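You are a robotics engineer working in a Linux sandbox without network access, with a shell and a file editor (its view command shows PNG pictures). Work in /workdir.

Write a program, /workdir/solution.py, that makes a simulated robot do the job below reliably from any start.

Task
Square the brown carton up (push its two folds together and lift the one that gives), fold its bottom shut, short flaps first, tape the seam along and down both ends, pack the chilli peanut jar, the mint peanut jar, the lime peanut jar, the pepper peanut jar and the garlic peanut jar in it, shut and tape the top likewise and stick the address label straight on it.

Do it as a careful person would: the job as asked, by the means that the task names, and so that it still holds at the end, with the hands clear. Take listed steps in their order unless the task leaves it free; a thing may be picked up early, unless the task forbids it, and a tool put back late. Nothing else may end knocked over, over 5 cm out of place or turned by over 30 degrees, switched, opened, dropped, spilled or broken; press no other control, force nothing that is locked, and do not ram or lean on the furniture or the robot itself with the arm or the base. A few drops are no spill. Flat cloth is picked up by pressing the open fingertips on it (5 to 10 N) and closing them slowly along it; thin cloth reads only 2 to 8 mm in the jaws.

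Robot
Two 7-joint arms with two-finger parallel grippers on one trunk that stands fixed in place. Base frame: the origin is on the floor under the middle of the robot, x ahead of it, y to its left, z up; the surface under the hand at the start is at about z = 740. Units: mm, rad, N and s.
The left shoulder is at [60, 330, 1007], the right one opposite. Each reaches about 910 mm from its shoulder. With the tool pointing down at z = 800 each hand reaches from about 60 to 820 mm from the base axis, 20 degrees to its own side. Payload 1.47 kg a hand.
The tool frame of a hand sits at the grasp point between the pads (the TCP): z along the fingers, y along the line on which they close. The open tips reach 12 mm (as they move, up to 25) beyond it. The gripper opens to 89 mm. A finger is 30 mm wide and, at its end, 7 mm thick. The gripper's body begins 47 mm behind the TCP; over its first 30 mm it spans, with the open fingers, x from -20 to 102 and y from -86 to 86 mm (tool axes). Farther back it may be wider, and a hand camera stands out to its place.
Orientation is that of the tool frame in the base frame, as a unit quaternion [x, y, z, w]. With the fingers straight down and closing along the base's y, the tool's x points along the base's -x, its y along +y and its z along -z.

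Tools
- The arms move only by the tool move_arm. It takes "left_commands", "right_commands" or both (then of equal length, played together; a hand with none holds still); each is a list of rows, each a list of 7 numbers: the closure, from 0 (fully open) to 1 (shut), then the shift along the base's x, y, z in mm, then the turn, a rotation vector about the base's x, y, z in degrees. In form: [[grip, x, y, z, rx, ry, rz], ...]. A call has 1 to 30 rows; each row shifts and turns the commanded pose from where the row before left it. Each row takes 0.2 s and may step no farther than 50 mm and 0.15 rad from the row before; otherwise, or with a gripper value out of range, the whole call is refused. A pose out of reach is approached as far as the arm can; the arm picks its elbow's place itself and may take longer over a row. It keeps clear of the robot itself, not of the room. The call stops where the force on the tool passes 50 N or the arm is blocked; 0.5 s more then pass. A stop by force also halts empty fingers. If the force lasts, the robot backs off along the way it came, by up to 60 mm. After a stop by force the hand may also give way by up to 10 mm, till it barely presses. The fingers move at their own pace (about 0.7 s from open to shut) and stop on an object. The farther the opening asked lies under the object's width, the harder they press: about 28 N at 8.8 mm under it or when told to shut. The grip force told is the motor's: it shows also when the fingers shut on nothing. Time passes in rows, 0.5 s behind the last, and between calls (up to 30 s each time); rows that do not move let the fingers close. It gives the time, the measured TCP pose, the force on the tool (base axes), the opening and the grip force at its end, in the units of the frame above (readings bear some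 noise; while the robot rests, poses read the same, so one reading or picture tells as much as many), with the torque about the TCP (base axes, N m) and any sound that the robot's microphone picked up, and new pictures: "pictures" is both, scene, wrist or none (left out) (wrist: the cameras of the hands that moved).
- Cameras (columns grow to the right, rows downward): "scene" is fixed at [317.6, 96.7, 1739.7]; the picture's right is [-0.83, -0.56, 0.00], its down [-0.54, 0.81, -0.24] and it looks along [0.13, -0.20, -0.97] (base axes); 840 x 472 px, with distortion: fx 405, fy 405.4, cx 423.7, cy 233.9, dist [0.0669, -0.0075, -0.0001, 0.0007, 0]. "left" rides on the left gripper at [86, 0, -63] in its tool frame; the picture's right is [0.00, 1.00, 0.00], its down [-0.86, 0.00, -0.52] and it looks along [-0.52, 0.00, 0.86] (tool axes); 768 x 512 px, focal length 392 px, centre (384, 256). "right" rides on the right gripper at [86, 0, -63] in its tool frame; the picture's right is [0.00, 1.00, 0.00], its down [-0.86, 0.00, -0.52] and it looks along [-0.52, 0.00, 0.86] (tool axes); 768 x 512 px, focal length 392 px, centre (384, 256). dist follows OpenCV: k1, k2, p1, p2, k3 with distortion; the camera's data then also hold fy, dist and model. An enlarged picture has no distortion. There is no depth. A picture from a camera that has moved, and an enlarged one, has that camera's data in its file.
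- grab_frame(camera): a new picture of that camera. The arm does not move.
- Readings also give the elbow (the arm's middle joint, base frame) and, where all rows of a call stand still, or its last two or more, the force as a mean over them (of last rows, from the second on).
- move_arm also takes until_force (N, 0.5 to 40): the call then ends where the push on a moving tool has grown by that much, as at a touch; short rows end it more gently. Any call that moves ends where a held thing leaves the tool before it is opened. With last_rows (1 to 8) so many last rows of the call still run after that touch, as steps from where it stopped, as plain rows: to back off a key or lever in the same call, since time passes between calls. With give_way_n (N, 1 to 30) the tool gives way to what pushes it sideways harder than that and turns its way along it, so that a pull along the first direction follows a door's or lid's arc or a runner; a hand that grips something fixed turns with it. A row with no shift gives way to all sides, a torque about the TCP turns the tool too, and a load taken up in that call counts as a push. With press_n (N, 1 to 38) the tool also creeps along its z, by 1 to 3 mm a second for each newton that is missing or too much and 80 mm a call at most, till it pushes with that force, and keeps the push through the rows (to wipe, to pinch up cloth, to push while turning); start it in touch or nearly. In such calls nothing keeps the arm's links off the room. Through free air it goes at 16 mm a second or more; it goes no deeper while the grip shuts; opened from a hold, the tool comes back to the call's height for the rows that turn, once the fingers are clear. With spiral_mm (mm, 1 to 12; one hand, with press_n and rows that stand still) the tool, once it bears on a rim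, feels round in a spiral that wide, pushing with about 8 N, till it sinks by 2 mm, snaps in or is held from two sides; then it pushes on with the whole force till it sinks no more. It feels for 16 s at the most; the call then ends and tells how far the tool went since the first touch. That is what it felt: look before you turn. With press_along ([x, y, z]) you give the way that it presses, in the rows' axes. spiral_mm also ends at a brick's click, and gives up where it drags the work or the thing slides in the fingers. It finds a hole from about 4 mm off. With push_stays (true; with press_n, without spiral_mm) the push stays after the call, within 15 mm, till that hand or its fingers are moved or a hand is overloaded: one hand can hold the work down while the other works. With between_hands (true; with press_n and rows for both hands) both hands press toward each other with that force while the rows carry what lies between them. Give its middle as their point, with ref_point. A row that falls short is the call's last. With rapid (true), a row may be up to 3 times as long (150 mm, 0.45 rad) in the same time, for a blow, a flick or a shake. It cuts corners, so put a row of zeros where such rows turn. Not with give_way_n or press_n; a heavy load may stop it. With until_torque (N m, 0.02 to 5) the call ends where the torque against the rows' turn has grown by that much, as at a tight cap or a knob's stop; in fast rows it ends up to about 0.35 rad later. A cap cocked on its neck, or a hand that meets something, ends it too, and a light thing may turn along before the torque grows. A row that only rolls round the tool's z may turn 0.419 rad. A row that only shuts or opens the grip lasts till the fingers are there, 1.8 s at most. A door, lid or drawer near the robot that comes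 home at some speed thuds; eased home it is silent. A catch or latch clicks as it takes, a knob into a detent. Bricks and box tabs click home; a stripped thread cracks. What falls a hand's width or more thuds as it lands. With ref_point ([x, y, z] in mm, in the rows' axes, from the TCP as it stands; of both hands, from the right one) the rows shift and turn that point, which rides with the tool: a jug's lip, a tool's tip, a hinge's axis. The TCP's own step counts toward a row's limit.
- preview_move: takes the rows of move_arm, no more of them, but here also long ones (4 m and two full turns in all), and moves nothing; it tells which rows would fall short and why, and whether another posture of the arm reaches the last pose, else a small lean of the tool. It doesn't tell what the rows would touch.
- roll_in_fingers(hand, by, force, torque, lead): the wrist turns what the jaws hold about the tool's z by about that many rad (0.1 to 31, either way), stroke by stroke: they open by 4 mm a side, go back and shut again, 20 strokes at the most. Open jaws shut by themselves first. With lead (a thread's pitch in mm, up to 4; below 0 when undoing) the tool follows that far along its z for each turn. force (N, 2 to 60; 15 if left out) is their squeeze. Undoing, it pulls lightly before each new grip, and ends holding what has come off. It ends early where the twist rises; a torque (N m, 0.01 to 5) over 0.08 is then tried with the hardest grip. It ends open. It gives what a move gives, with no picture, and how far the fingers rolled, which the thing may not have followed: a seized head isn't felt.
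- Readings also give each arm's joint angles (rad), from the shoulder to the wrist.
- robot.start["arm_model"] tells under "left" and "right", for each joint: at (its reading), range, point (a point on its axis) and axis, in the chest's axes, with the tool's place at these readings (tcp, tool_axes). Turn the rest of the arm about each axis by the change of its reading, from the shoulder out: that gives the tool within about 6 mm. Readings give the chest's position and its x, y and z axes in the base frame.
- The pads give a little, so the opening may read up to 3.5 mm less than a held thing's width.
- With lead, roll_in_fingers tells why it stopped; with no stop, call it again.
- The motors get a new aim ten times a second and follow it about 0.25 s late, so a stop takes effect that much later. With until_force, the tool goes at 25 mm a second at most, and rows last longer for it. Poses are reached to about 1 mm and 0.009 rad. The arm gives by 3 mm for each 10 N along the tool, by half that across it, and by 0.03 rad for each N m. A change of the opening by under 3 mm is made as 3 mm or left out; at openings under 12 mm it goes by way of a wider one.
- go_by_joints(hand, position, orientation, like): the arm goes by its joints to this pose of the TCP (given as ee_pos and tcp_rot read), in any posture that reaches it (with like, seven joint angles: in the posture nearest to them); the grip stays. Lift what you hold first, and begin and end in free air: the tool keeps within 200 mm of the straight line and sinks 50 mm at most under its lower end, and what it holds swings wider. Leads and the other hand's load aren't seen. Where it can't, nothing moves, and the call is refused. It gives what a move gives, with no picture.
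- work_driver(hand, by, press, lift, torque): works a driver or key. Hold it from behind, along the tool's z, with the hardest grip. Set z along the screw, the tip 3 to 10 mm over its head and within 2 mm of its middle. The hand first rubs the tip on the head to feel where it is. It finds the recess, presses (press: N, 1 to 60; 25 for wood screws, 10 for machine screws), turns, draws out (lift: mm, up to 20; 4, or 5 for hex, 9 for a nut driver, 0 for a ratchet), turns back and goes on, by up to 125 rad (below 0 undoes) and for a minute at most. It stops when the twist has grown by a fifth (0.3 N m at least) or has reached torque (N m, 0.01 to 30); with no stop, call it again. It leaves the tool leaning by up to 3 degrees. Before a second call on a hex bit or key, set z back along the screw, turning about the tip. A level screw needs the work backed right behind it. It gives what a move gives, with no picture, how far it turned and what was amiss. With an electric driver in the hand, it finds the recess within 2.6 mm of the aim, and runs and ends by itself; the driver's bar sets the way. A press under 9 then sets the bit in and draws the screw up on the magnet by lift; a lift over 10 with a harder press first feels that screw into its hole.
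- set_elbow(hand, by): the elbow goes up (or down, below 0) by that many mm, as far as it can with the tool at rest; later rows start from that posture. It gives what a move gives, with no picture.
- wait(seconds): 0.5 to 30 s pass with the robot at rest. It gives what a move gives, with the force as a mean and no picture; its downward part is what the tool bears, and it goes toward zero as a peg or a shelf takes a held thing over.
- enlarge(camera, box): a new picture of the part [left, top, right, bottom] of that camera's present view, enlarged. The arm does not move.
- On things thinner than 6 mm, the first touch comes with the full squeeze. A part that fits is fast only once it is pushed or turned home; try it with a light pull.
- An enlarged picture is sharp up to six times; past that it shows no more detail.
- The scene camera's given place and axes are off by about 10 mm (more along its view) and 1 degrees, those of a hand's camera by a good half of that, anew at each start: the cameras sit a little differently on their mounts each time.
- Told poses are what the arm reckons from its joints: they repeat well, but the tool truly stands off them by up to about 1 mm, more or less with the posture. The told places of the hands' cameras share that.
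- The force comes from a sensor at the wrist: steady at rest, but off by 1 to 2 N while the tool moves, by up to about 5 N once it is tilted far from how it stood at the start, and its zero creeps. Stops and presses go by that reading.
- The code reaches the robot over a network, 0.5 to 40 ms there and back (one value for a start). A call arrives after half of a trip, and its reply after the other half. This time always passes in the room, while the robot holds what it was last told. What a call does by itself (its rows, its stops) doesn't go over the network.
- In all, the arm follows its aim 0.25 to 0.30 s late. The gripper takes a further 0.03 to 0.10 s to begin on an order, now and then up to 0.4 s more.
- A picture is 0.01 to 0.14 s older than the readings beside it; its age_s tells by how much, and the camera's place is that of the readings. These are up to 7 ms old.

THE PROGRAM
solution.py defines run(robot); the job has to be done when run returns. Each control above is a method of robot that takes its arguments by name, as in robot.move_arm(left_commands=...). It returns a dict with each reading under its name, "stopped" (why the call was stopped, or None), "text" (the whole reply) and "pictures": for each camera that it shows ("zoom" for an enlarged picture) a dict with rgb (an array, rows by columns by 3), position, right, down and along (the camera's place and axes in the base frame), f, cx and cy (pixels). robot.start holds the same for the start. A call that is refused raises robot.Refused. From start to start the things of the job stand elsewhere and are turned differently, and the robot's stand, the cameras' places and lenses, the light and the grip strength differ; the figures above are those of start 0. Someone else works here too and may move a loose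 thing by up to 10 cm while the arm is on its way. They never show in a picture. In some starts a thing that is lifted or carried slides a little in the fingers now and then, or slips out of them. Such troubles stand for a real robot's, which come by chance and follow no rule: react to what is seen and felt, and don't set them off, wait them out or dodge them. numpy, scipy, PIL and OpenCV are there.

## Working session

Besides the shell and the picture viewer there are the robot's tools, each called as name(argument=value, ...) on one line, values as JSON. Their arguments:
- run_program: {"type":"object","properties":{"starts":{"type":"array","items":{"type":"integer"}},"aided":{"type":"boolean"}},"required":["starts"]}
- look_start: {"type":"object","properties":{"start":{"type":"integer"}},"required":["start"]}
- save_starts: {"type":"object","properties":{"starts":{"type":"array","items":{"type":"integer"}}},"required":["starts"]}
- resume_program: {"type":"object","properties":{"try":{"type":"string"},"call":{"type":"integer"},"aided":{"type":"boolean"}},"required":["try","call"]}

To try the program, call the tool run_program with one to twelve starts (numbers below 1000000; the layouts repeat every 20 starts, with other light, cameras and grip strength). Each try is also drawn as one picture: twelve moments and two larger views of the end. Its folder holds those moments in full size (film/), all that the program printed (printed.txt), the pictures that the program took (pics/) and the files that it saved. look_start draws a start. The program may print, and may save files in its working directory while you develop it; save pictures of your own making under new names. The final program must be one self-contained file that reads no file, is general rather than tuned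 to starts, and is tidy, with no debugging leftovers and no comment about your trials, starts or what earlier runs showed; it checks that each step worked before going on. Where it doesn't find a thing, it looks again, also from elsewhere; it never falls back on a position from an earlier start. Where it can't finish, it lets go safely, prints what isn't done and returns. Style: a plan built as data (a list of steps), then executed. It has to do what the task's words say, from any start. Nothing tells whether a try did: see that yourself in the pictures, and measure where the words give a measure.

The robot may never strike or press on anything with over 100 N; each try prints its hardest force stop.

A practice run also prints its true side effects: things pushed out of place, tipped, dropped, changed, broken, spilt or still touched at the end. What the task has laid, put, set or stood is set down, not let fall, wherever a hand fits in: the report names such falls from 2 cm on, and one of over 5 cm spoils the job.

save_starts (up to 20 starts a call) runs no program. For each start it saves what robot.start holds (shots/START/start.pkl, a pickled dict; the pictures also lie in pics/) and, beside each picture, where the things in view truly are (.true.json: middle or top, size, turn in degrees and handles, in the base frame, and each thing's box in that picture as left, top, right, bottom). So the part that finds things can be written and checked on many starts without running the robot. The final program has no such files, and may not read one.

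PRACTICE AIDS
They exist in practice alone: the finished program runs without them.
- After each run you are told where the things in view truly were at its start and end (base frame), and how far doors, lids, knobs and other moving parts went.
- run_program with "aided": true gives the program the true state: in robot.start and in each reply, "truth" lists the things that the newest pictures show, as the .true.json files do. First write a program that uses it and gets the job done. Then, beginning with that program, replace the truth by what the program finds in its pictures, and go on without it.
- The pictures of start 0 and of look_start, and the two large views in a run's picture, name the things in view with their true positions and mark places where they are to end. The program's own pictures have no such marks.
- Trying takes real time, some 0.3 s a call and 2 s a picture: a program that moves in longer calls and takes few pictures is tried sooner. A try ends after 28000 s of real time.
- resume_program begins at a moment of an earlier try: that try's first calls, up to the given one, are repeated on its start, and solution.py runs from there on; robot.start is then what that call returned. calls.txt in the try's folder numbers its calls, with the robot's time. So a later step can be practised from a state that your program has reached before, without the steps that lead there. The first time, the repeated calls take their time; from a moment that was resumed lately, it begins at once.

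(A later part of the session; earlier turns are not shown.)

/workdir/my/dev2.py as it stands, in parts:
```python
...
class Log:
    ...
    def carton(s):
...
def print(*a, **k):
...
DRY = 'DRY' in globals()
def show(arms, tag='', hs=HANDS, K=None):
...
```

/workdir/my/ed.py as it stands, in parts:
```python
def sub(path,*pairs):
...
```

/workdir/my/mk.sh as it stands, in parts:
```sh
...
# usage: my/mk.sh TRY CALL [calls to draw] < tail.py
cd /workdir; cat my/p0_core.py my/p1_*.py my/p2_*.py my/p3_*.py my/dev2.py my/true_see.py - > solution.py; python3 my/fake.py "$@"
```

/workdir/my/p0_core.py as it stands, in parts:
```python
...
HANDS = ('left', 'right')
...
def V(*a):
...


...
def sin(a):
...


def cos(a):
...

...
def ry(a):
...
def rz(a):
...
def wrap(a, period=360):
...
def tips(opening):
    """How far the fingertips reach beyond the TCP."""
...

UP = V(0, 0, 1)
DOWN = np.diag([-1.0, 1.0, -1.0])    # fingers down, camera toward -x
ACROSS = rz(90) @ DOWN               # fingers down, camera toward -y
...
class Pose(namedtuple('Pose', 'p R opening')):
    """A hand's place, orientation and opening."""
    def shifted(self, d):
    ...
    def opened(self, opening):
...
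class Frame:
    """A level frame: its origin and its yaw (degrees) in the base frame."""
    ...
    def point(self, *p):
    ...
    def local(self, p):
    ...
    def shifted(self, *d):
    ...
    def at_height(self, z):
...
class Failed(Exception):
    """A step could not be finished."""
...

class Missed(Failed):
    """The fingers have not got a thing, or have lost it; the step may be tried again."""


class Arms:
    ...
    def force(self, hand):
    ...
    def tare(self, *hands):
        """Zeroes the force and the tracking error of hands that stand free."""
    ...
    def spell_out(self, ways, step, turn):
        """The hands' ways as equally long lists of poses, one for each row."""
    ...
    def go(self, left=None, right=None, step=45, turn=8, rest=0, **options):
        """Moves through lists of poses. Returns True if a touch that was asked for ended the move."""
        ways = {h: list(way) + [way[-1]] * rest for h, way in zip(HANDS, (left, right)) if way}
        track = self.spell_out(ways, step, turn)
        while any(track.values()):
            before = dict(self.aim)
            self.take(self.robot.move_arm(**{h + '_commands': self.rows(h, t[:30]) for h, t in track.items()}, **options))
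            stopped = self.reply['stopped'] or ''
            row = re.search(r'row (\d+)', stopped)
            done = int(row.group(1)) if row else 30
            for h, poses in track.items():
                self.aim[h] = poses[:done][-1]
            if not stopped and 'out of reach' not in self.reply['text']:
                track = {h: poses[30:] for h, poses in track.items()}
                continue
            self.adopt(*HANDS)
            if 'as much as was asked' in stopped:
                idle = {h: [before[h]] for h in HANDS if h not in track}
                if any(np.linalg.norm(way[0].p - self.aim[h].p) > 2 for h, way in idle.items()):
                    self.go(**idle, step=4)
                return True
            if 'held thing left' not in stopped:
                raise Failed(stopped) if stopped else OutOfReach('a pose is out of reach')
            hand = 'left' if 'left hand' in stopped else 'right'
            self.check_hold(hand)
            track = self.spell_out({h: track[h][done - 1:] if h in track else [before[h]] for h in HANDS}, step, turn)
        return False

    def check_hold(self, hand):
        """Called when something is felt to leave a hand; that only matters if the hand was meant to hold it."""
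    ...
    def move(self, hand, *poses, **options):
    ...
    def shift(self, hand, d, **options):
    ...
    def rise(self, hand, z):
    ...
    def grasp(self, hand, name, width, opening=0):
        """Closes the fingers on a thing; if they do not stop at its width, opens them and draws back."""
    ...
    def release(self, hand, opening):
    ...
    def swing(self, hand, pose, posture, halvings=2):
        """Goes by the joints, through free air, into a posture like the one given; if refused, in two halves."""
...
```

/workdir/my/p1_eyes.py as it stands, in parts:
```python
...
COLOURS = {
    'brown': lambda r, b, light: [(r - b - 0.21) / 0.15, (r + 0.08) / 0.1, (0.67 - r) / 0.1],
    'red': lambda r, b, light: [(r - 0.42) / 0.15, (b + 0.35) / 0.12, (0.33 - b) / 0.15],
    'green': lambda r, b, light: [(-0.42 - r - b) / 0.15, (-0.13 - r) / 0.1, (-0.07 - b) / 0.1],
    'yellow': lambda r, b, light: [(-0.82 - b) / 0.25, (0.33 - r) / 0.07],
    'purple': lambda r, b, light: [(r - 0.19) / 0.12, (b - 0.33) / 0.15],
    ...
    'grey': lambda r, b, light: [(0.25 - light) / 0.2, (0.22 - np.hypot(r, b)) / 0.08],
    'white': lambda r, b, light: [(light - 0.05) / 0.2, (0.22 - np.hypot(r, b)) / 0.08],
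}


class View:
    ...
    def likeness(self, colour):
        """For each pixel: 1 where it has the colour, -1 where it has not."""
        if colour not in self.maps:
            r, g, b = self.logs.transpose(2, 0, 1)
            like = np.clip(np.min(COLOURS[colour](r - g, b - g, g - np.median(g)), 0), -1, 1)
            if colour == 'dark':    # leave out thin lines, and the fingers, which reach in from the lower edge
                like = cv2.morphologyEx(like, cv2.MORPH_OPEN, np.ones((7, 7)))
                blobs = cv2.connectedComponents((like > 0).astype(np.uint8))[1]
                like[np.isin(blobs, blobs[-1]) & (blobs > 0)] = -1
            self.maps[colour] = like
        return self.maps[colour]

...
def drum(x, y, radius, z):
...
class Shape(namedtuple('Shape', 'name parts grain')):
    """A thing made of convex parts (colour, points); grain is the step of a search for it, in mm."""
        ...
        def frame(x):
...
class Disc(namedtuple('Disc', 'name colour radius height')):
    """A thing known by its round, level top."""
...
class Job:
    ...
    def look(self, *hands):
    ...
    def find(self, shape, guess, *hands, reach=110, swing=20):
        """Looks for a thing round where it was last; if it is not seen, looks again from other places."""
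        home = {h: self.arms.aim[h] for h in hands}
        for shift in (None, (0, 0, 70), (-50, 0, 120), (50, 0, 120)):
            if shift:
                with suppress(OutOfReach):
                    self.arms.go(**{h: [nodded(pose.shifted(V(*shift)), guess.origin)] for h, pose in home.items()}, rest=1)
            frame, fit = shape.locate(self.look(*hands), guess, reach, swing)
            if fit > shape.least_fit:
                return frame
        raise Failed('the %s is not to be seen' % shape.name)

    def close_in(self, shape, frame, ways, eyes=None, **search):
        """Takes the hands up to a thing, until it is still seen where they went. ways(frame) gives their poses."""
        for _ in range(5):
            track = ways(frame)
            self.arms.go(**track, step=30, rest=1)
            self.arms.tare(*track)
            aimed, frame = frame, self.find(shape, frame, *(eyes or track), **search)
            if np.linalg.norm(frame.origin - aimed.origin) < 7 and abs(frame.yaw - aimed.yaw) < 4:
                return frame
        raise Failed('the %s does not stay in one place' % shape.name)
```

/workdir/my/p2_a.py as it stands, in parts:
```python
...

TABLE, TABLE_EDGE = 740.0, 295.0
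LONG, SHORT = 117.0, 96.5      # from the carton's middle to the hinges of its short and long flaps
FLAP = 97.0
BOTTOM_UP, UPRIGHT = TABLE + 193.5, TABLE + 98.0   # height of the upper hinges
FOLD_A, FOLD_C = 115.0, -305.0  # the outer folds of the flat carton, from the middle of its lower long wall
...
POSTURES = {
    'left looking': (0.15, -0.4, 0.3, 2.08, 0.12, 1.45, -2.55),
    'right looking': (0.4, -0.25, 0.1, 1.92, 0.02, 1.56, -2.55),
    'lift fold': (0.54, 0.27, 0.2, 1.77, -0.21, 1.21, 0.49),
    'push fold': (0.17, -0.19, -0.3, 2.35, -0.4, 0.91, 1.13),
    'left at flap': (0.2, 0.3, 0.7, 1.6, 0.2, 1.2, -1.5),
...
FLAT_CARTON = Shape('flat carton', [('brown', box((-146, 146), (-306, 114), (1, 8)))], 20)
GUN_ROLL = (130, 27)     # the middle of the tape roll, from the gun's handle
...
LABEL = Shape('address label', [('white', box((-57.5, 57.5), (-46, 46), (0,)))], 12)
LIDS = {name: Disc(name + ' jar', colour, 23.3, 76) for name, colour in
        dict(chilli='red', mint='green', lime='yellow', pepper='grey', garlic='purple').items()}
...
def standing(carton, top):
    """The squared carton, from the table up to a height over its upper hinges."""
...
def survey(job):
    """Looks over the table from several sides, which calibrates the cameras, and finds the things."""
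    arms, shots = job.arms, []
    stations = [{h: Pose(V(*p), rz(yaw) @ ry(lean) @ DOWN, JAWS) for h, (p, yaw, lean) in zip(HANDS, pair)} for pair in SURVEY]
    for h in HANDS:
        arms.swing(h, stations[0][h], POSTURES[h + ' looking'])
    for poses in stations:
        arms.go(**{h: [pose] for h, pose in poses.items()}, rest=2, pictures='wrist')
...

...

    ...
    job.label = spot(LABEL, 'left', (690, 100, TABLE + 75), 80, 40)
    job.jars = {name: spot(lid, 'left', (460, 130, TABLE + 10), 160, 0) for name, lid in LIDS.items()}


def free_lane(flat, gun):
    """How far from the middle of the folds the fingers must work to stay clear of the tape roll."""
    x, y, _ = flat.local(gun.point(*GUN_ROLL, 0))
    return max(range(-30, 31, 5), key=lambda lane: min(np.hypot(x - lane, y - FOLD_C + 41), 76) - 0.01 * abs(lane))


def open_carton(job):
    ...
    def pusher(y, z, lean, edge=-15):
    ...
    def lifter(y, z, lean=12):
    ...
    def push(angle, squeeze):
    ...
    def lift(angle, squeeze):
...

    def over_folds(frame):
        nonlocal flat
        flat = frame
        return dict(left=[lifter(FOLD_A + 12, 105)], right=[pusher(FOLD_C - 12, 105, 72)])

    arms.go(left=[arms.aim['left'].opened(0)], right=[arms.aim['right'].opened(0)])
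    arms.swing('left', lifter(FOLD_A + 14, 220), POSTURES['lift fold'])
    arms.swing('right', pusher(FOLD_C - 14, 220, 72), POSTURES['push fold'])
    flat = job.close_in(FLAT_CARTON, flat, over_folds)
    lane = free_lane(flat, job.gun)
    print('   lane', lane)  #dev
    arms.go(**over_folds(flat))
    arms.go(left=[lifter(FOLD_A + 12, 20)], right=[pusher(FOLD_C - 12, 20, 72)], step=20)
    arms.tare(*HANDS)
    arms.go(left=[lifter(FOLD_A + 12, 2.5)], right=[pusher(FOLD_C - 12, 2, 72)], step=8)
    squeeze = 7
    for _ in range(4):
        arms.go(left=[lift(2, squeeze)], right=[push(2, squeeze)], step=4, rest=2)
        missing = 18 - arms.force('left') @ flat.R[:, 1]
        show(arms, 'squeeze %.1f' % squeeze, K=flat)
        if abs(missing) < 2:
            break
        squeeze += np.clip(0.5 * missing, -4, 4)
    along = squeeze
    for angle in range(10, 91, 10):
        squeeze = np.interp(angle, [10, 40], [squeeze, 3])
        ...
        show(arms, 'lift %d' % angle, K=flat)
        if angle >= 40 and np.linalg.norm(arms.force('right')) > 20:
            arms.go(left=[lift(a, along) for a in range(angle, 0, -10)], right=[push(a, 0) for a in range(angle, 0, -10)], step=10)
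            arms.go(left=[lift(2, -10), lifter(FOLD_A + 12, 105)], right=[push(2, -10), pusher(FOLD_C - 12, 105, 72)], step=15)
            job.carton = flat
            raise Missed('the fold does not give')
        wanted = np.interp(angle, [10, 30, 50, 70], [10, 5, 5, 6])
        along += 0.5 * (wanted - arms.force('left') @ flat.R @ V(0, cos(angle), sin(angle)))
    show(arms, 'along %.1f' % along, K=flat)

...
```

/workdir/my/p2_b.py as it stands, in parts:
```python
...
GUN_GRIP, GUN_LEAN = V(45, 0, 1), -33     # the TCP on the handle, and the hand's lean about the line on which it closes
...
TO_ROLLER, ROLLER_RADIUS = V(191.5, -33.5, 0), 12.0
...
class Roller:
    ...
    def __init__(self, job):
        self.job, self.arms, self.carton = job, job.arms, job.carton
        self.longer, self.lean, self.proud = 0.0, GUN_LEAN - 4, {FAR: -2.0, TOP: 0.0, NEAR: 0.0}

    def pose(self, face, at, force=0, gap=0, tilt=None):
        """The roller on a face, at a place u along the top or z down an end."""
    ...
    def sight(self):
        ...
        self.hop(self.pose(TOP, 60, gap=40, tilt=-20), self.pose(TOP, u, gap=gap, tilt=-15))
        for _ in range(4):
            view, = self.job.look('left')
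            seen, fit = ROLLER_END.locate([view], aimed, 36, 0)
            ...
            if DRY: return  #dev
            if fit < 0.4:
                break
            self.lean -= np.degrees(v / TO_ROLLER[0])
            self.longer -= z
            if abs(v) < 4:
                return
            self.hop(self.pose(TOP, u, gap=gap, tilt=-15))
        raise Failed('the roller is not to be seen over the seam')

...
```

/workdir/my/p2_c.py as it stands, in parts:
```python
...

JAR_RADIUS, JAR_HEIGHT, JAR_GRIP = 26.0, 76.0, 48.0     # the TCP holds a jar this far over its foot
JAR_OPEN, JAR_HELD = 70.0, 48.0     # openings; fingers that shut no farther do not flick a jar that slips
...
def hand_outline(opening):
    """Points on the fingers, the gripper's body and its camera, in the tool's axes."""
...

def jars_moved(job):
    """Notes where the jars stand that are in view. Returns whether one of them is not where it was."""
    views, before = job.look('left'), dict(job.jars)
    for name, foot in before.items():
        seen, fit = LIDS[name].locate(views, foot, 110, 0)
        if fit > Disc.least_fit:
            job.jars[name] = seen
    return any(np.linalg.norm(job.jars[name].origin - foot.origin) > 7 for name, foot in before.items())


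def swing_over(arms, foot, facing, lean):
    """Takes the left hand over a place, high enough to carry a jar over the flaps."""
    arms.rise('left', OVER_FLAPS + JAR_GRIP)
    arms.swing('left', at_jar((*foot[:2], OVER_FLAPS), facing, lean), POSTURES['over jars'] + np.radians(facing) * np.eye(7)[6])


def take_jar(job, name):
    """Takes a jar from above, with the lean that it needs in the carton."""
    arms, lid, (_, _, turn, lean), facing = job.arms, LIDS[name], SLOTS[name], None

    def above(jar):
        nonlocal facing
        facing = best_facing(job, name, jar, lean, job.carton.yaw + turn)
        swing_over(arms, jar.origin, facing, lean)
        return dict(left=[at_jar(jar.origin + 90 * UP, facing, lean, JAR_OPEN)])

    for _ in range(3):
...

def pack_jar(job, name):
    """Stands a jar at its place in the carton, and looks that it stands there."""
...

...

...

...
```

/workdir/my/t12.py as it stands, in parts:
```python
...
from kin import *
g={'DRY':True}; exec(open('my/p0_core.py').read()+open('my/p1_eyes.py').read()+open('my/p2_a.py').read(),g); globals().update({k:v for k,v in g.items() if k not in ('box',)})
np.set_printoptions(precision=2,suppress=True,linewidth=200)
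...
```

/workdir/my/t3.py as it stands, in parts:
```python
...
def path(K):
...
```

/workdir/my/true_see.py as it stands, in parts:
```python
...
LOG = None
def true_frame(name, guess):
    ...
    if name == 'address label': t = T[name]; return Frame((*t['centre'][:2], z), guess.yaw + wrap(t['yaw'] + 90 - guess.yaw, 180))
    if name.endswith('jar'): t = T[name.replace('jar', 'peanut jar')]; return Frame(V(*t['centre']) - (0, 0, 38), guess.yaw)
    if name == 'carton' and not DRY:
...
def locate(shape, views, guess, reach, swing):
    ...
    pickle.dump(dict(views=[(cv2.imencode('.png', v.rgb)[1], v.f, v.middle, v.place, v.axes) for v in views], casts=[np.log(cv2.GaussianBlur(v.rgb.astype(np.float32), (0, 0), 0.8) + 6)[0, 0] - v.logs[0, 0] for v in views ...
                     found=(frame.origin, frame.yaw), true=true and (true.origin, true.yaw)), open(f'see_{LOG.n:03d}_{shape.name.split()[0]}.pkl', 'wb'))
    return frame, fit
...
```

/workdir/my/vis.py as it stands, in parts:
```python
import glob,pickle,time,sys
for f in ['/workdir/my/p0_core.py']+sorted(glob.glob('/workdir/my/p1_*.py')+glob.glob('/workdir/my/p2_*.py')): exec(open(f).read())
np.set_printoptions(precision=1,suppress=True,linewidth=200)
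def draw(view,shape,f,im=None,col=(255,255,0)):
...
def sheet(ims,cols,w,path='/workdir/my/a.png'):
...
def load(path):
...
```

View /workdir/my/a.png

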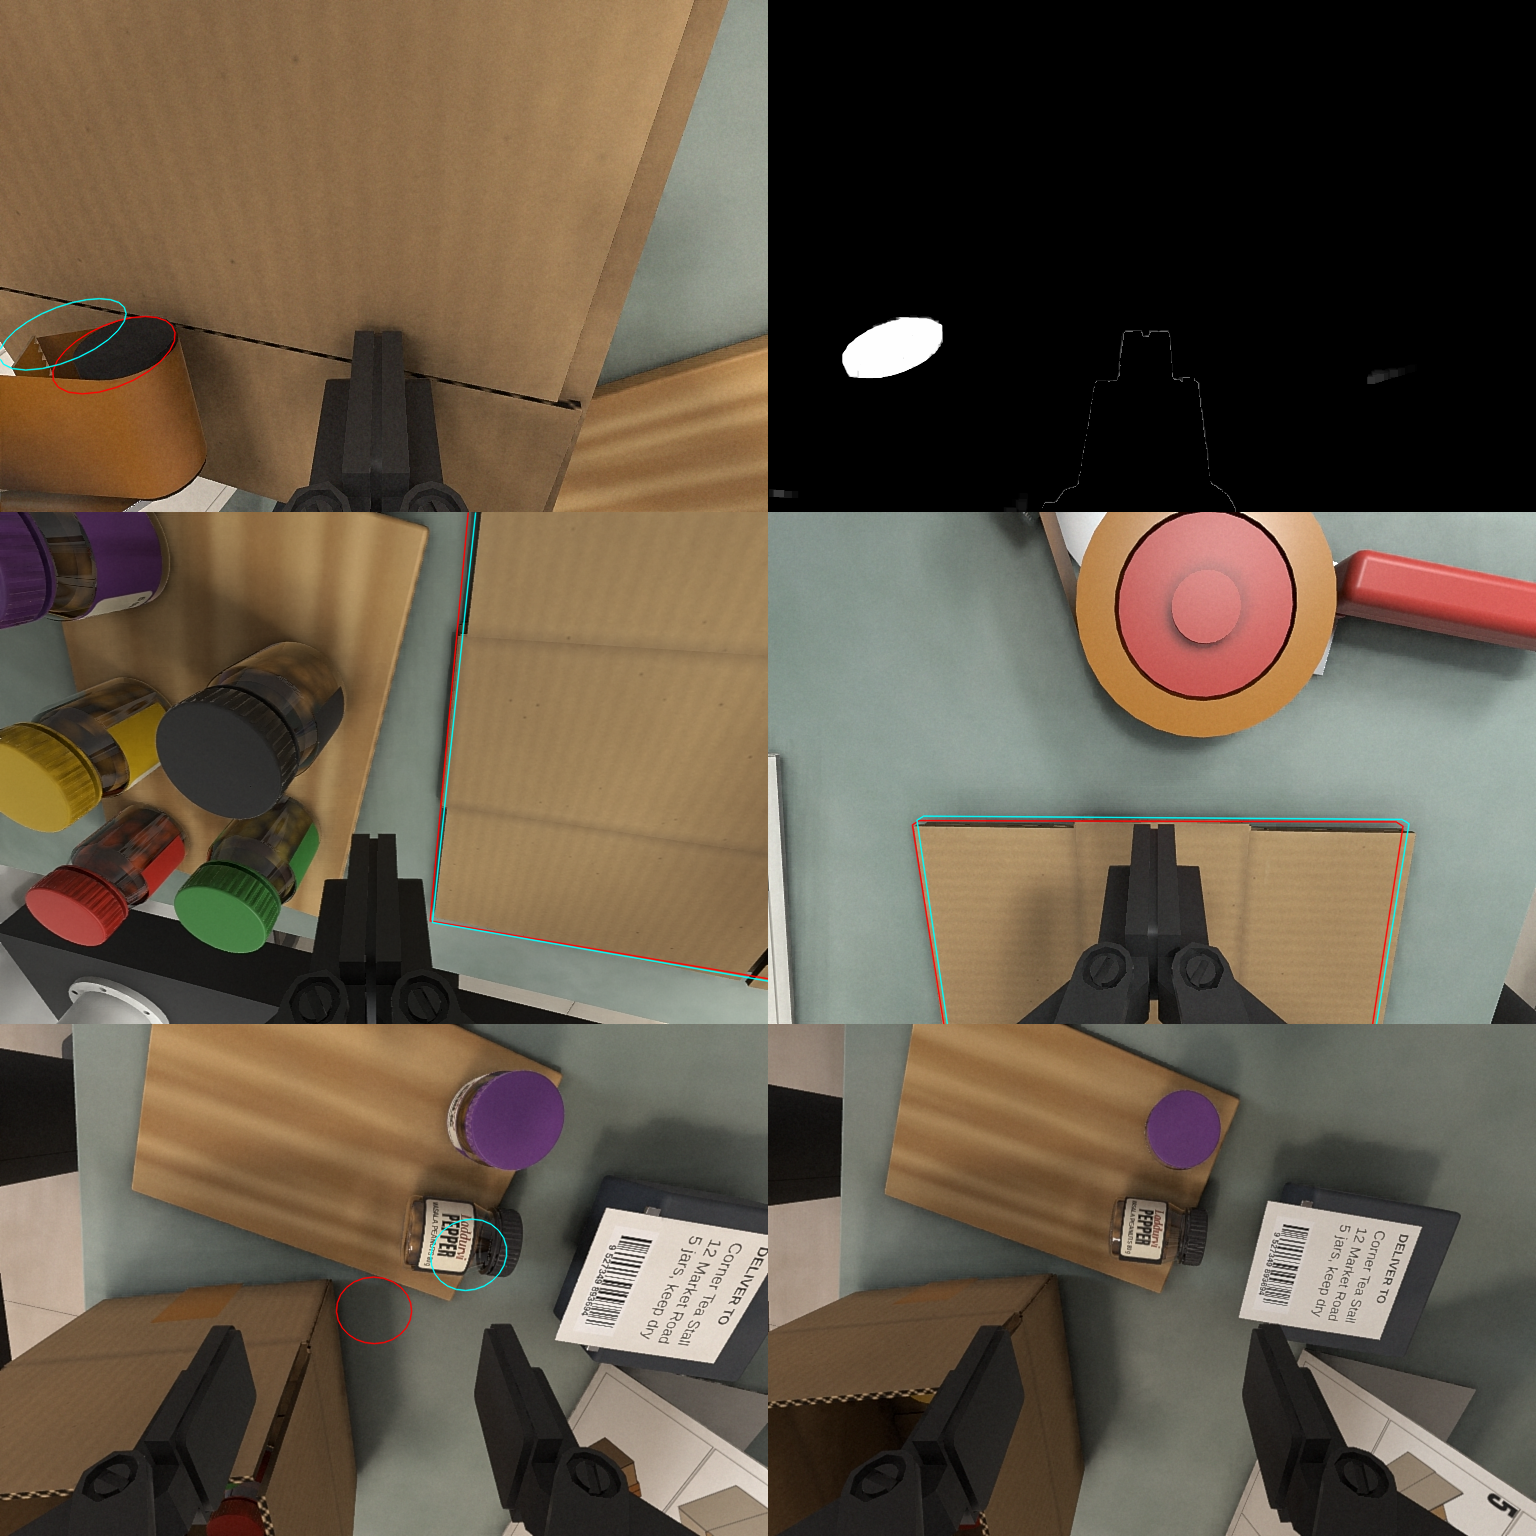

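```bash
cd /workdir; python3 - <<E
exec(open('/workdir/my/vis.py').read())
import json
for d,K in (('073_start41',Frame((507.6,-114.6,740),4.3)),('072_start41',Frame((507.5,-114.3,740),2.5))):
  for l in open(f'runs/{d}/states.jsonl'):
    s=json.loads(l)
    if 14<s['n']<21 and 'left_ee_pos' in s:
        R=Rotation.from_quat(s['left_tcp_rot']).as_matrix(); p=V(*s['left_ee_pos'])
        print(s['n'],s['call'],'tip',K.local(p+R@V(0,6.5,24.5)),K.local(p+R@V(0,-6.5,24.5)),V(*s['left_contact_force'])@K.R,[(t['name'],t['centre'],t['yaw']) for t in s.get('truth',[]) or [] if t['name'] in('jar board','brown carton')])
E
sed -n 15,21p runs/073_start41/calls.txt | cut -c1-300; python3 - <<E
import json,numpy as np
for k in range(16):
    T={}
    for c in ('scene','left','right'): T.update({t['name']:t for t in json.load(open(f'/workdir/shots/{k}/pics/000_{c}.true.json'))['things']})
    b,c=T['jar board'],T['brown carton']
    def R(a): a=np.radians(a); return np.array([[np.cos(a),-np.sin(a)],[np.sin(a),np.cos(a)]])
    out=[]
    for lane in (-45,-15,15,45):
        for g in range(0,120):
            p=np.array(c['centre'][:2])+R(c['yaw']+90)@[lane,115+g]
            q=(p-b['centre'][:2])@R(b['yaw'])
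            if (np.abs(q)<np.array(b['size'][:2])/2).all(): break
        out.append(g)
    print(k,b['size'],out)
E
```

```text
15 move_arm tip [  4.8 127.8 104.7] [  4.8 140.5 107.4] [ 0.2 -0.  -0.1] [('brown carton', [506.0, -117.0, 742.0], -86.0), ('jar board', [471.0, 129.0, 745.0], -99.0)]
16 move_arm tip [  5.  127.8  19.9] [  5.  140.5  22.6] [ 0.2 -0.4 -0.5] [('brown carton', [506.0, -117.0, 742.0], -86.0), ('jar board', [471.0, 129.0, 745.0], -99.0)]
17 wait tip [  5.  127.8  19.9] [  5.  140.5  22.6] [ 0.2 -0.3 -0.5] [('brown carton', [506.0, -117.0, 742.0], -86.0), ('jar board', [471.0, 129.0, 745.0], -99.0)]
18 move_arm tip [  7.2 121.1  14.8] [  7.2 133.8  17.6] [-2.1 -2.5 17. ] [('brown carton', [506.0, -117.0, 742.0], -86.0), ('jar board', [471.0, 129.0, 745.0], -99.0)]
19 move_arm tip [  6.1 105.7  11.2] [  6.2 118.4  14. ] [-0.8 -4.1 12. ] [('brown carton', [504.0, -105.0, 744.0], -86.0)]
20 move_arm tip [  6.2 102.6   9.9] [  6.3 115.3  12.7] [-0.9 -2.5 11.4] [('brown carton', [504.0, -103.0, 743.0], -86.0)]
15 move_arm tip [ 14.9 126.8 105. ] [ 14.9 139.5 107.7] [ 0.2 -0.1 -0.7] [('brown carton', [506.0, -117.0, 742.0], -86.0), ('jar board', [471.0, 129.0, 745.0], -99.0)]
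16 move_arm tip [ 15.5 126.7  20.3] [ 15.5 139.4  23. ] [ 0.1 -0.5 -0.8] [('brown carton', [506.0, -117.0, 742.0], -86.0), ('jar board', [471.0, 129.0, 745.0], -99.0)]
17 wait tip [ 14.7 127.2  20.4] [ 14.7 140.   23.1] [ 0.2 -0.3 -0.7] [('brown carton', [506.0, -117.0, 742.0], -86.0), ('jar board', [471.0, 129.0, 745.0], -99.0)]
18 move_arm tip [ 15.  126.6   2. ] [ 15.  139.3   4.7] [ 0.1 -0.4 -0.4] [('brown carton', [506.0, -117.0, 742.0], -86.0), ('jar board', [471.0, 129.0, 745.0], -99.0)]
19 move_arm tip [ 16.1 117.1   1.3] [ 15.9 129.8   4.1] [-0.7  9.3  2.3] [('brown carton', [507.0, -112.0, 742.0], -87.0), ('jar board', [471.0, 129.0, 745.0], -99.0)]
20 move_arm tip [ 17.  117.4   1.3] [ 16.9 130.1   4.2] [-2.1 14.6  4.9] [('brown carton', [507.0, -112.0, 742.0], -87.0), ('jar board', [471.0, 129.0, 745.0], -99.0)]
15 39.8 s move_arm
16 41.3 s move_arm
17 42.4 s wait
18 43.5 s move_arm
19 45.5 s move_arm
20 46.9 s move_arm
21 48.1 s move_arm
0 [180.0, 260.0, 10.0] [56, 54, 52, 50]Traceback (most recent call last):
  File "<stdin>", line 5, in <module>
KeyError: 'jar board'
```

```bash
cd /workdir; grep -E "lift [1-5]0" runs/073_start{11,16,50,43}/log.txt | cut -d: -f2 | cut -c1-120; python3 - <<E
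import cv2,glob,numpy as np,pickle
a=cv2.imread(sorted(glob.glob('runs/073_start42/pics/*left.png'))[-1])[150:270,320:460]
d=pickle.load(open('runs/072_start41/see_250_lime.pkl','rb')); b=cv2.imdecode(d['views'][0][0],1)[:,:,::-1][180:300,460:600]
cv2.imwrite('my/a.png',cv2.resize(np.hstack([a,b]),None,fx=4,fy=4,interpolation=cv2.INTER_CUBIC))
E
```

```text
[21] lift 10 l p[ 22.2 119.7  52.9] F[ 0.8 16.5 -0. ] w0.0 r p[  17.3 -309.9   28.7] F[ -0.4 -16.4   0.2] w0.0
[22] lift 20 l p[ 22.1 119.   93.7] F[ 0.2 13.6  2.1] w0.0 r p[  18.  -300.8   28.2] F[  0.  -14.4  -0. ] w0.0
[23] lift 30 l p[ 21.9 118.9 131.9] F[ 0.  10.3  3.2] w0.0 r p[  17.6 -286.1   29.7] F[  0.  -11.4   0.2] w0.0
[24] lift 40 l p[ 21.7 119.1 168. ] F[0.3 7.3 3.4] w0.0 r p[  18.5 -265.    30.6] F[-0.5 -8.5 -0.1] w0.0
[25] lift 50 l p[ 21.7 117.9 198.5] F[0.2 6.9 4.9] w0.0 r p[  18.9 -240.5   31.1] F[-0.3 -7.9 -0.1] w0.0
[22] lift 10 l p[  2.9 121.3  52.7] F[-0.2 18.7  0.7] w0.0 r p[  -1.3 -309.    28.1] F[ -0.4 -19.9   0.8] w0.0
[23] lift 20 l p[  3.2 121.4  93.8] F[-0.2 14.9  2.9] w0.0 r p[  -1.6 -300.    28.5] F[ -0.4 -17.2   0.8] w0.0
[24] lift 30 l p[  2.2 120.8 132.8] F[0.7 9.9 3.4] w0.0 r p[  -0.9 -284.2   29.1] F[  0.6 -10.5   0.1] w0.0
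[25] lift 40 l p[  1.8 119.4 168.1] F[-0.5  7.1  3.9] w0.0 r p[  -0.7 -264.3   29.8] F[-0.4 -8.4  0. ] w0.0
[26] lift 50 l p[  1.9 118.7 198.9] F[0.5 5.8 4.8] w0.0 r p[  -0.1 -238.9   31. ] F[ 0.4 -7.3 -0.1] w0.0
[21] lift 10 l p[  1.  118.9  52.7] F[-0.  16.7  0.1] w0.0 r p[  -3.  -310.3   30. ] F[  0.2 -17.    0. ] w0.0
[22] lift 20 l p[  1.3 119.3  93.5] F[ 0.1 14.8  1.5] w0.0 r p[  -2.3 -303.3   30.1] F[  0.1 -16.2  -0.1] w0.0
[23] lift 30 l p[  1.1 119.2 133.6] F[ 0.4 10.1  3.7] w0.0 r p[  -1.4 -284.3   30.1] F[ 0.4 -8.6  0.2] w0.0
[24] lift 40 l p[  0.4 118.4 169.1] F[0.2 6.7 3.5] w0.0 r p[  -1.1 -264.9   31. ] F[-0.2 -7.8 -0.1] w0.0
[25] lift 50 l p[  0.2 117.2 199.5] F[-0.5  4.7  3.4] w0.0 r p[  -0.4 -240.1   31.3] F[-0.  -6.8 -1.8] w0.0
[22] lift 10 l p[  2.6 121.7  54.2] F[-0.4 18.8  0.3] w0.0 r p[  -1.3 -307.    27.7] F[ -0.5 -20.8   2.6] w0.0
[23] lift 20 l p[  2.5 121.2  95.6] F[-0.1 15.1  2.3] w0.0 r p[  -1.3 -298.3   28. ] F[ -1.  -18.3   3.5] w0.0
[24] lift 30 l p[  2.4 120.8 134.1] F[-0.7 10.2  3.1] w0.0 r p[  -1.6 -283.4   28.3] F[  0.  -11.9  -0.1] w0.0
[25] lift 40 l p[  1.6 119.6 169.4] F[-0.1  6.9  3.7] w0.0 r p[  -0.9 -263.4   29.6] F[ 0.2 -8.7 -1.4] w0.0
[26] lift 50 l p[  1.7 118.1 199.6] F[-0.3  5.6  4.1] w0.0 r p[  -1.2 -238.8   29.8] F[-0.1 -7.5 -1.5] w0.0
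```

View /workdir/my/a.png

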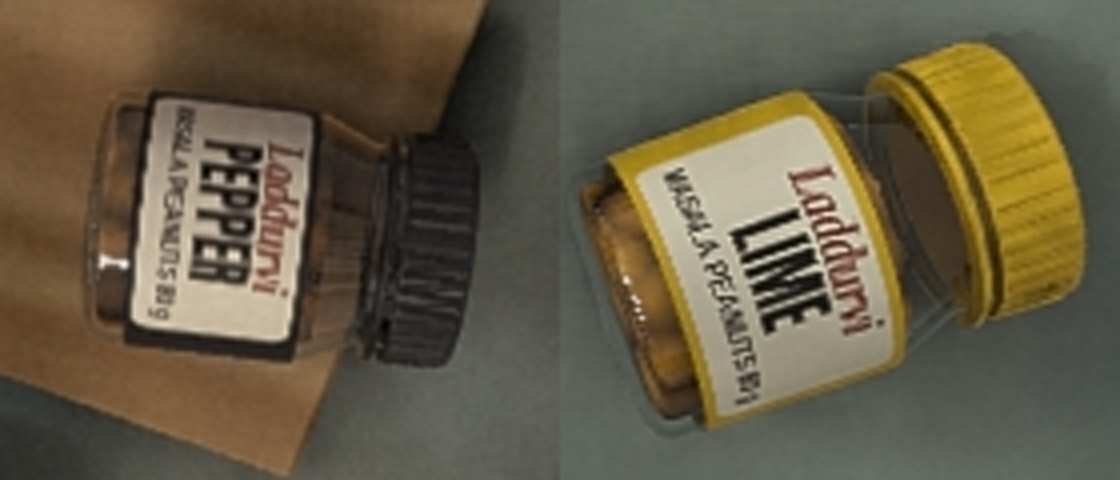

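```bash
cd /workdir; cp -r my /tmp/my_073; python3 - <<'E'
import sys; sys.path.insert(0,'my')
from ed import sub
sub('my/p0_core.py',
('''class Missed(Failed):''','''class Unseen(Failed):
    """A thing is not near where it was."""


class Missed(Failed):'''),
('''UP = V(0, 0, 1)
''','''def hand_outline(pose):
    """Points on the fingers, the gripper's body and its camera."""
    y, z = pose.opening / 2, tips(pose.opening)
    boxes = [((-25, 25), (-52, 52), (-130, -47)), ((75, 110), (-20, 20), (-100, -58)), ((-55, -28), (-20, 20), (-120, -82))]
    for s in (1, -1):
        boxes.append(((-15, 15), (s * y, s * (y + 12)), (z - 45, z)))
        boxes += [((-12, 12), (s * y, s * (y + out)), (-70, front)) for out, front in ((18, -20), (31, -34), (45, -48))]
    points = [point for spans in boxes for point in product(*[np.linspace(a, b, 5) for a, b in spans])]
    return pose.p + points @ pose.R.T


UP = V(0, 0, 1)
'''))
sub('my/p1_eyes.py',
('''    'white': lambda r, b, light: [(light - 0.05) / 0.2, (0.22 - np.hypot(r, b)) / 0.08],
''','''    'white': lambda r, b, light: [(light - 0.05) / 0.2, (0.22 - np.hypot(r, b)) / 0.08],
    'cream': lambda r, b, light: [(light - 0.35) / 0.15, (0.36 - np.hypot(r, b)) / 0.08],
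'''),
('''        """For each pixel: 1 where it has the colour, -1 where it has not."""
''','''        """For each pixel: 1 where it has the colour (or one of several), -1 where it has not."""
        if colour not in COLOURS:
            return np.max([self.likeness(one) for one in colour], 0)
'''),
("raise Failed('the %s is not to be seen' % shape.name)","raise Unseen('the %s is not to be seen' % shape.name)"))

sub('my/p2_a.py',
('''TABLE, TABLE_EDGE = 740.0, 295.0
''','''TABLE, TABLE_EDGE, BOARD = 740.0, 295.0, 750.0
JAR_RADIUS, LID_RADIUS, JAR_HEIGHT = 26.0, 23.3, 76.0
'''),
("Disc(name + ' jar', colour, 23.3, 76)","Disc(name + ' jar', colour, LID_RADIUS, JAR_HEIGHT)"),
("(460, 130, TABLE + 10)","(460, 130, BOARD)"),
('''def free_lane(flat, gun):
    """How far from the middle of the folds the fingers must work to stay clear of the tape roll."""
    x, y, _ = flat.local(gun.point(*GUN_ROLL, 0))
    return max(range(-30, 31, 5), key=lambda lane: min(np.hypot(x - lane, y - FOLD_C + 41), 76) - 0.01 * abs(lane))
''','''def jars_moved(job):
    """Notes where the jars stand that are in view. Returns whether one of them is not where it was."""
    views, before = job.look('left'), dict(job.jars)
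    for name, foot in before.items():
        seen, fit = LIDS[name].locate(views, foot, 110, 0)
        if fit > Disc.least_fit:
            job.jars[name] = seen
    return any(np.linalg.norm(job.jars[name].origin - foot.origin) > 7 for name, foot in before.items())


def gaps_to_jars(job, points, but=None):
    """How near the points come to each standing jar."""
    offsets = [points - foot.origin for name, foot in job.jars.items() if name != but]
    return [np.maximum(np.hypot(d[:, 0], d[:, 1]) - JAR_RADIUS, d[:, 2] - JAR_HEIGHT).min() for d in offsets]


def free_lane(job, flat, left):
    """How far from the middle of the folds to work, so that the left hand clears the jars and the right one the tape roll."""
    x, y, _ = flat.local(job.gun.point(*GUN_ROLL, 0))

    def merit(lane):
        gaps = gaps_to_jars(job, hand_outline(left.shifted(lane * flat.R[:, 0])))
        return min(*gaps, np.hypot(x - lane, y - FOLD_C + 41) - 66, 10) - 0.01 * abs(lane)

    return max(range(-30, 31, 5), key=merit)
'''),
('''        return dict(left=[lifter(FOLD_A + 12, 105)], right=[pusher(FOLD_C - 12, 105, 72)])

''','''        return beside_folds(105)

    def back_out(angle, trouble):
        back = range(angle, 0, -10)
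        arms.go(left=[lift(a, along) for a in back], right=[push(a, 0) for a in back], step=10)
        arms.go(**beside_folds(12, 105), step=15)
        raise Missed(trouble)

'''),
('''    def over_folds(frame):
        nonlocal flat
        flat = frame
''','''    def beside_folds(*heights):
        return dict(left=[lifter(FOLD_A + 5, z + 0.5, 15) for z in heights], right=[pusher(FOLD_C - 12, z, 72) for z in heights])

    def over_folds(frame):
        nonlocal flat
        job.carton = flat = frame
'''),
('''    flat = job.close_in(FLAT_CARTON, flat, over_folds)
    lane = free_lane(flat, job.gun)
    print('   lane', lane)  #dev
    arms.go(**over_folds(flat))
    arms.go(left=[lifter(FOLD_A + 12, 20)], right=[pusher(FOLD_C - 12, 20, 72)], step=20)
    arms.tare(*HANDS)
    arms.go(left=[lifter(FOLD_A + 12, 2.5)], right=[pusher(FOLD_C - 12, 2, 72)], step=8)
    squeeze = 7
    for _ in range(4):
        arms.go(left=[lift(2, squeeze)], right=[push(2, squeeze)], step=4, rest=2)
        missing = 18 - arms.force('left') @ flat.R[:, 1]
        show(arms, 'squeeze %.1f' % squeeze, K=flat)
        if abs(missing) < 2:
            break
        squeeze += np.clip(0.5 * missing, -4, 4)
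    along = squeeze
''','''    job.carton = flat = job.close_in(FLAT_CARTON, flat, over_folds)
    jars_moved(job)
    lane = free_lane(job, flat, lifter(FOLD_A + 5, 2, 15))
    print('   lane', lane, np.round(gaps_to_jars(job, hand_outline(lifter(FOLD_A + 5, 2, 15))), 1))  #dev
    arms.go(**beside_folds(105, 45), step=20)
    arms.tare(*HANDS)
    if arms.go(**beside_folds(2), step=5, until_force=6):
        back_out(0, 'something is in the way of the fingers')
    along = 7
    for _ in range(4):
        arms.go(left=[lift(2, along)], right=[push(2, along)], step=4, rest=2)
        missing = 18 - arms.force('left') @ flat.R[:, 1]
        show(arms, 'squeeze %.1f' % along, K=flat)
        if abs(missing) < 2:
            break
        along += np.clip(0.5 * missing, -4, 4)
    if missing > 6 and not DRY:
        back_out(0, 'the folds are not between the fingers')
    squeeze = along
'''),
('''        if angle >= 40 and np.linalg.norm(arms.force('right')) > 20:
            arms.go(left=[lift(a, along) for a in range(angle, 0, -10)], right=[push(a, 0) for a in range(angle, 0, -10)], step=10)
            arms.go(left=[lift(2, -10), lifter(FOLD_A + 12, 105)], right=[push(2, -10), pusher(FOLD_C - 12, 105, 72)], step=15)
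            job.carton = flat
            raise Missed('the fold does not give')
        wanted = np.interp(angle, [10, 30, 50, 70], [10, 5, 5, 6])
        along += 0.5 * (wanted - arms.force('left') @ flat.R @ V(0, cos(angle), sin(angle)))
''','''        felt = arms.force('left') @ flat.R @ V(0, cos(angle), sin(angle))
        if (angle <= 30 and felt < 2 or angle >= 40 and np.linalg.norm(arms.force('right')) > 20) and not DRY:
            back_out(angle, 'the fold does not rise')
        along += 0.5 * (np.interp(angle, [10, 30, 50, 70], [10, 5, 5, 6]) - felt)
'''))
sub('my/p0_core.py',
('''        track = self.spell_out(ways, step, turn)
        while''','''        track = self.spell_out(ways, step, turn) if ways else {}
        while'''))

sub('my/p2_b.py',
("self.longer, self.lean, self.proud = 0.0, GUN_LEAN - 4,","self.longer, self.lean, self.proud = 3.0, GUN_LEAN - 5.5,"),
('''        for _ in range(4):
            view, = self.job.look('left')''','''        for _ in range(5):
            view, = self.job.look('left')'''),
('''            if fit < 0.4:
                break
            self.lean -= np.degrees(v / TO_ROLLER[0])
            self.longer -= z
            if abs(v) < 4:
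                return
''','''            if fit < 0:
                break
            self.lean -= np.degrees(v / TO_ROLLER[0])
            self.longer -= z
            if fit > 0.5 and np.hypot(v, z) < 4.5:
                return
'''))

s=open('my/p2_c.py').read()
a=s.index('JAR_RADIUS, JAR_HEIGHT, JAR_GRIP'); b=s.index('def pack_jar')
s=s[:a]+'''JAR_GRIP = 48.0                     # the TCP holds a jar this far over its foot
JAR_OPEN, JAR_HELD = 70.0, 48.0     # openings; fingers that shut no farther do not flick a jar that slips
FLOOR, OVER_FLAPS = TABLE + 8, UPRIGHT + FLAP + 35
# Each jar's place in the carton: u, v, where the hand's camera faces (all in the carton's axes) and the hand's lean.
SLOTS = {
    'chilli': (73, 3, 167, -18),
    'mint': (0, 3, 15, 12),
    'lime': (-62, 4, 0, -10),
    'pepper': (31, 60, -90, -18),
    'garlic': (31, -49, 90, -11),
}
FACINGS = range(-195, 106, 15)          # where the left hand's camera can face
SPARE = Frame((570, 320, TABLE), 180)   # where there is room to stand a fallen jar up


def at_jar(foot, facing, lean, opening=JAR_HELD, height=JAR_GRIP):
    """The pose that has the fingers round a jar."""
    return Pose(V(*foot) + height * UP, rz(facing + 180) @ ry(lean) @ DOWN, opening)


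def room_at(job, name, pose):
    """How far a hand at a jar keeps from the other jars, the carton and the label feeder, as far as that matters."""
    points = hand_outline(pose)
    blocks = (job.carton, (LONG + 4, SHORT + 4, FLAP + 6)), (job.label.shifted(15, 0, -40), (75, 80, 42))
    gaps = [(np.abs(frame.local(points)) - size).max(1).min() - 5 for frame, size in blocks]
    return min(*gaps, *gaps_to_jars(job, points, name), 14)


def clear_for_packing(job):
    job.arms.shift('right', V(0, -120, 30))


def swing_over(arms, foot, facing, lean):
    """Takes the left hand over a place, high enough to carry a jar over the flaps."""
    arms.rise('left', OVER_FLAPS + JAR_GRIP)
    arms.swing('left', at_jar((*foot[:2], OVER_FLAPS), facing, lean), POSTURES['over jars'] + np.radians(facing) * np.eye(7)[6])


def grip_jar(arms, name, pose):
    """Brings the open fingers down to the pose, feeling their way, shuts them on a jar and lifts it a little."""
    if arms.move('left', *[pose.shifted(z * UP).opened(JAR_OPEN) for z in (60, 0)], step=5, rest=1, until_force=5):
        arms.shift('left', 60 * UP, step=15)
        raise Missed('something is in the way of the fingers')
    arms.grasp('left', name + ' jar', 2 * JAR_RADIUS, JAR_HELD)
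    arms.shift('left', 20 * UP, step=8)
    show(arms, 'lifted', ['left'])


def set_jar_down(arms, pose):
    """Lowers the jar until it touches, at about the pose given, and lets go of it."""
    arms.move('left', pose.shifted(30 * UP), step=15, rest=1)
    arms.tare('left')
    if not arms.move('left', pose.shifted(-10 * UP), step=3, until_force=3) and not DRY:
        arms.check_hold('left')
    show(arms, 'touch', ['left'])
    arms.release('left', 60)
    arms.move('left', pose.shifted(60 * UP).opened(60), step=10)


def fallen(name):
    """A jar on its side: its lid, toward which x points, and its label."""
    colour = 'dark' if name == 'pepper' else LIDS[name].colour
    bands = (colour, LID_RADIUS, (22, 38)), ((colour, 'cream'), JAR_RADIUS, (-29, 6))
    return Shape('fallen %s jar' % name, [(c, drum(0, 0, r, span) @ ry(90).T + JAR_RADIUS * UP) for c, r, span in bands], 12)


def stand_jar_up(job, name, jar):
    """Lays a fallen jar where there is room, takes it anew with a slanting hand and stands it there."""
    arms, turn, lean = job.arms, 0, 0

    def across(jar, turn, lean):
        return wrap(jar.yaw + turn + 45) - 45, lean

    def above(jar):
        nonlocal turn, lean
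        if jar.origin[0] < TABLE_EDGE:
            raise Failed('the %s jar is not on the table' % name)
        grips = [grip for grip in product((180, 0), (0, 15, -15, 30)) if FACINGS[0] <= across(jar, *grip)[0] <= FACINGS[-1]]
        turn, lean = max(grips, key=lambda grip: room_at(job, name, at_jar(jar.origin, *across(jar, *grip), JAR_OPEN, 32)))
        swing_over(arms, jar.origin, *across(jar, turn, lean))
        return dict(left=[at_jar(jar.origin, *across(jar, turn, lean), JAR_OPEN, 130)])

    jar = job.close_in(fallen(name), jar, above, reach=36, swing=40)
    grip_jar(arms, name, at_jar(jar.origin, *across(jar, turn, lean), height=32))
    swing_over(arms, SPARE.origin, *across(SPARE, turn, lean))
    set_jar_down(arms, at_jar(SPARE.origin, *across(SPARE, turn, lean), height=32))

    swing_over(arms, SPARE.origin, 0, 0)
    jar = job.close_in(fallen(name), SPARE, lambda jar: dict(left=[at_jar(jar.origin, jar.yaw - 180, 0, JAR_OPEN, 130)]),
                       reach=60, swing=40)
    slanting = at_jar(jar.point(3, 0, 0), jar.yaw - 180, 55, JAR_OPEN, 32)
    arms.move('left', slanting.shifted(90 * UP))
    grip_jar(arms, name, slanting)
    arms.move('left', *[at_jar(SPARE.origin, 0, lean, height=90) for lean in (55, 10, -35)], step=15, turn=6)
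    set_jar_down(arms, at_jar(SPARE.origin, 0, -35, height=41))
    arms.move('left', at_jar(SPARE.origin, 0, 0, JAR_OPEN, 170))
    return SPARE


def search_jar(job, name):
    """Looks over the board and the table for a jar that has fallen, and returns where it stands or has been stood up."""
    for y in (120, 350):
        middle = Frame((490, y, (TABLE + BOARD) / 2), 0)
        swing_over(job.arms, middle.point(0, -60, 0), 90, 20)
        views = job.look('left')
        seen, fit = max((LIDS[name].locate(views, middle.at_height(z), 190, 0) for z in (TABLE, BOARD)), key=lambda found: found[1])
        if fit > Disc.least_fit:
            return seen
        seen, fit = fallen(name).locate(views, middle, 190, 180)
        if fit > Shape.least_fit:
            return stand_jar_up(job, name, seen)
    raise Failed('the %s jar is not to be found' % name)


def take_jar(job, name):
    """Takes a jar from above, with the lean that it needs in the carton."""
    arms, (_, _, turn, lean), facing = job.arms, SLOTS[name], None

    def above(jar):
        nonlocal facing
        if jar.origin[0] < TABLE_EDGE:
            raise Failed('the %s jar is not on the table' % name)
        facing = max(FACINGS, key=lambda facing: room_at(job, name, at_jar(jar.origin, facing, lean, JAR_OPEN))
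                     - 0.02 * abs(facing - job.carton.yaw - turn))
        print('   facing', name, facing, round(room_at(job, name, at_jar(jar.origin, facing, lean, JAR_OPEN)), 1))  #dev
        swing_over(arms, jar.origin, facing, lean)
        return dict(left=[at_jar(jar.origin + 90 * UP, facing, lean, JAR_OPEN)])

    for _ in range(5):
        try:
            job.jars[name] = job.close_in(LIDS[name], job.jars[name], above, swing=0)
        except Unseen:
            job.jars[name] = search_jar(job, name)
            continue
        if not jars_moved(job):
            return grip_jar(arms, name, at_jar(job.jars[name].origin, facing, lean))
    raise Failed('the %s jar cannot be taken' % name)


def pack_jar(job, name):
    """Stands a jar at its place in the carton, and looks that it stands there."""
    arms, (u, v, turn, lean) = job.arms, SLOTS[name]
    take_jar(job, name)
    swing_over(arms, job.carton.point(u, v, 0), job.carton.yaw + turn, lean)
    seen, fit = standing(job.carton, FLAP).locate(job.look('left'), job.carton, 110, 20)
    if fit > 0.7 and np.linalg.norm(seen.origin - job.carton.origin) > 12:
        job.carton = seen
    slot = job.carton.at_height(FLOOR).shifted(u, v, 0)
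    down, over = [at_jar(slot.at_height(z).origin, slot.yaw + turn, lean) for z in (FLOOR, OVER_FLAPS)]
    arms.move('left', over, step=15)
    set_jar_down(arms, down)
    arms.move('left', over.opened(60), step=25, rest=1)
    job.find(LIDS[name], slot, 'left', reach=24, swing=0)
    del job.jars[name]
'''
open('my/p2_c.py','w').write(s)
sub('my/true_see.py',
("    if name.endswith('jar'):","    if name.startswith('fallen'): t = T[name[7:].replace('jar', 'peanut jar')]; print('      truly', {k: v for k, v in t.items() if k not in ('name', 'size', 'box')}); return Frame((*t['centre'][:2], z), guess.yaw)\n    if name.endswith('jar'):"),
("open(f'see_{LOG.n:03d}_{shape.name.split()[0]}.pkl', 'wb')","open(f'see_{LOG.n:03d}_{shape.name.split()[0]}.pkl', 'wb')"))
E
my/mk.sh 0 0 </dev/null | grep -v "link 8" | cut -c1-200; python3 - <<'E'
exec(open('/workdir/my/vis.py').read())
ims=[]
for f,name in [('runs/072_start41/see_250_lime.pkl','lime'),('runs/072_start41/see_254_lime.pkl','lime'),('runs/073_start42/see_260_pepper.pkl','pepper'),('runs/073_start42/see_266_pepper.pkl','pepper')]:
    d=load(f); v=d['views'][0]; t=time.time(); sh=fallen(name); fr,fit=sh.locate([v],Frame((490,120,745),0),190,180); print(fr.origin,fr.yaw,fit,d['true'].origin,time.time()-t)
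    ims+=[draw(v,sh,fr),v.likeness(sh.parts[1][0])]
sheet(ims,2,640)
E
```

```text
call 1 swing left: wall 14
call 32: pair -12.0 links (7, 8) row 11
call 34: pair -11.0 links (7, 8) row 0
call 35: pair -4.0 links (7, 8) row 0
call 36: pair 17.0 links (8, 8) row 0
call 80: pair 6.0 links (8, 8) row 8
call 81: pair 23.0 links (8, 8) row 0
call 148 swing left: sink 2
call 149 swing right: gun 2; line 6; sink -158
call 178 swing left: line -5
call 179 swing right: sink 17
call 288 swing left: pair 17
call 307: pair 6.0 links (8, 8) row 8
call 308: pair 23.0 links (8, 8) row 0
call 376 swing left: sink -12
call 377 swing right: gun 19; line 13; sink -121
dry ok 423 calls 692 s {'left': array([-0. , -0. ,  0.4,  2.6, -0.9, -0.4,  2.2]), 'right': array([ 0.2, -0. ,  0.1,  2. , -0. ,  1.2,  1. ])}
[490.4 276.5 745. ] 111.57364108154123 0.05672989758643833 [492. 278. 728.] 5.056070804595947
[493.1 274.6 745. ] 111.75773720010535 0.07309420978432704 [492. 278. 728.] 5.204849004745483
[569.9  69.7 745. ] 12.537387595117181 0.06640351370002313 [568.  73. 738.] 5.080589532852173
[286.3  72.5 745. ] -101.35988306186601 0.7958086681520069 [568.  73. 738.] 5.454885005950928
```

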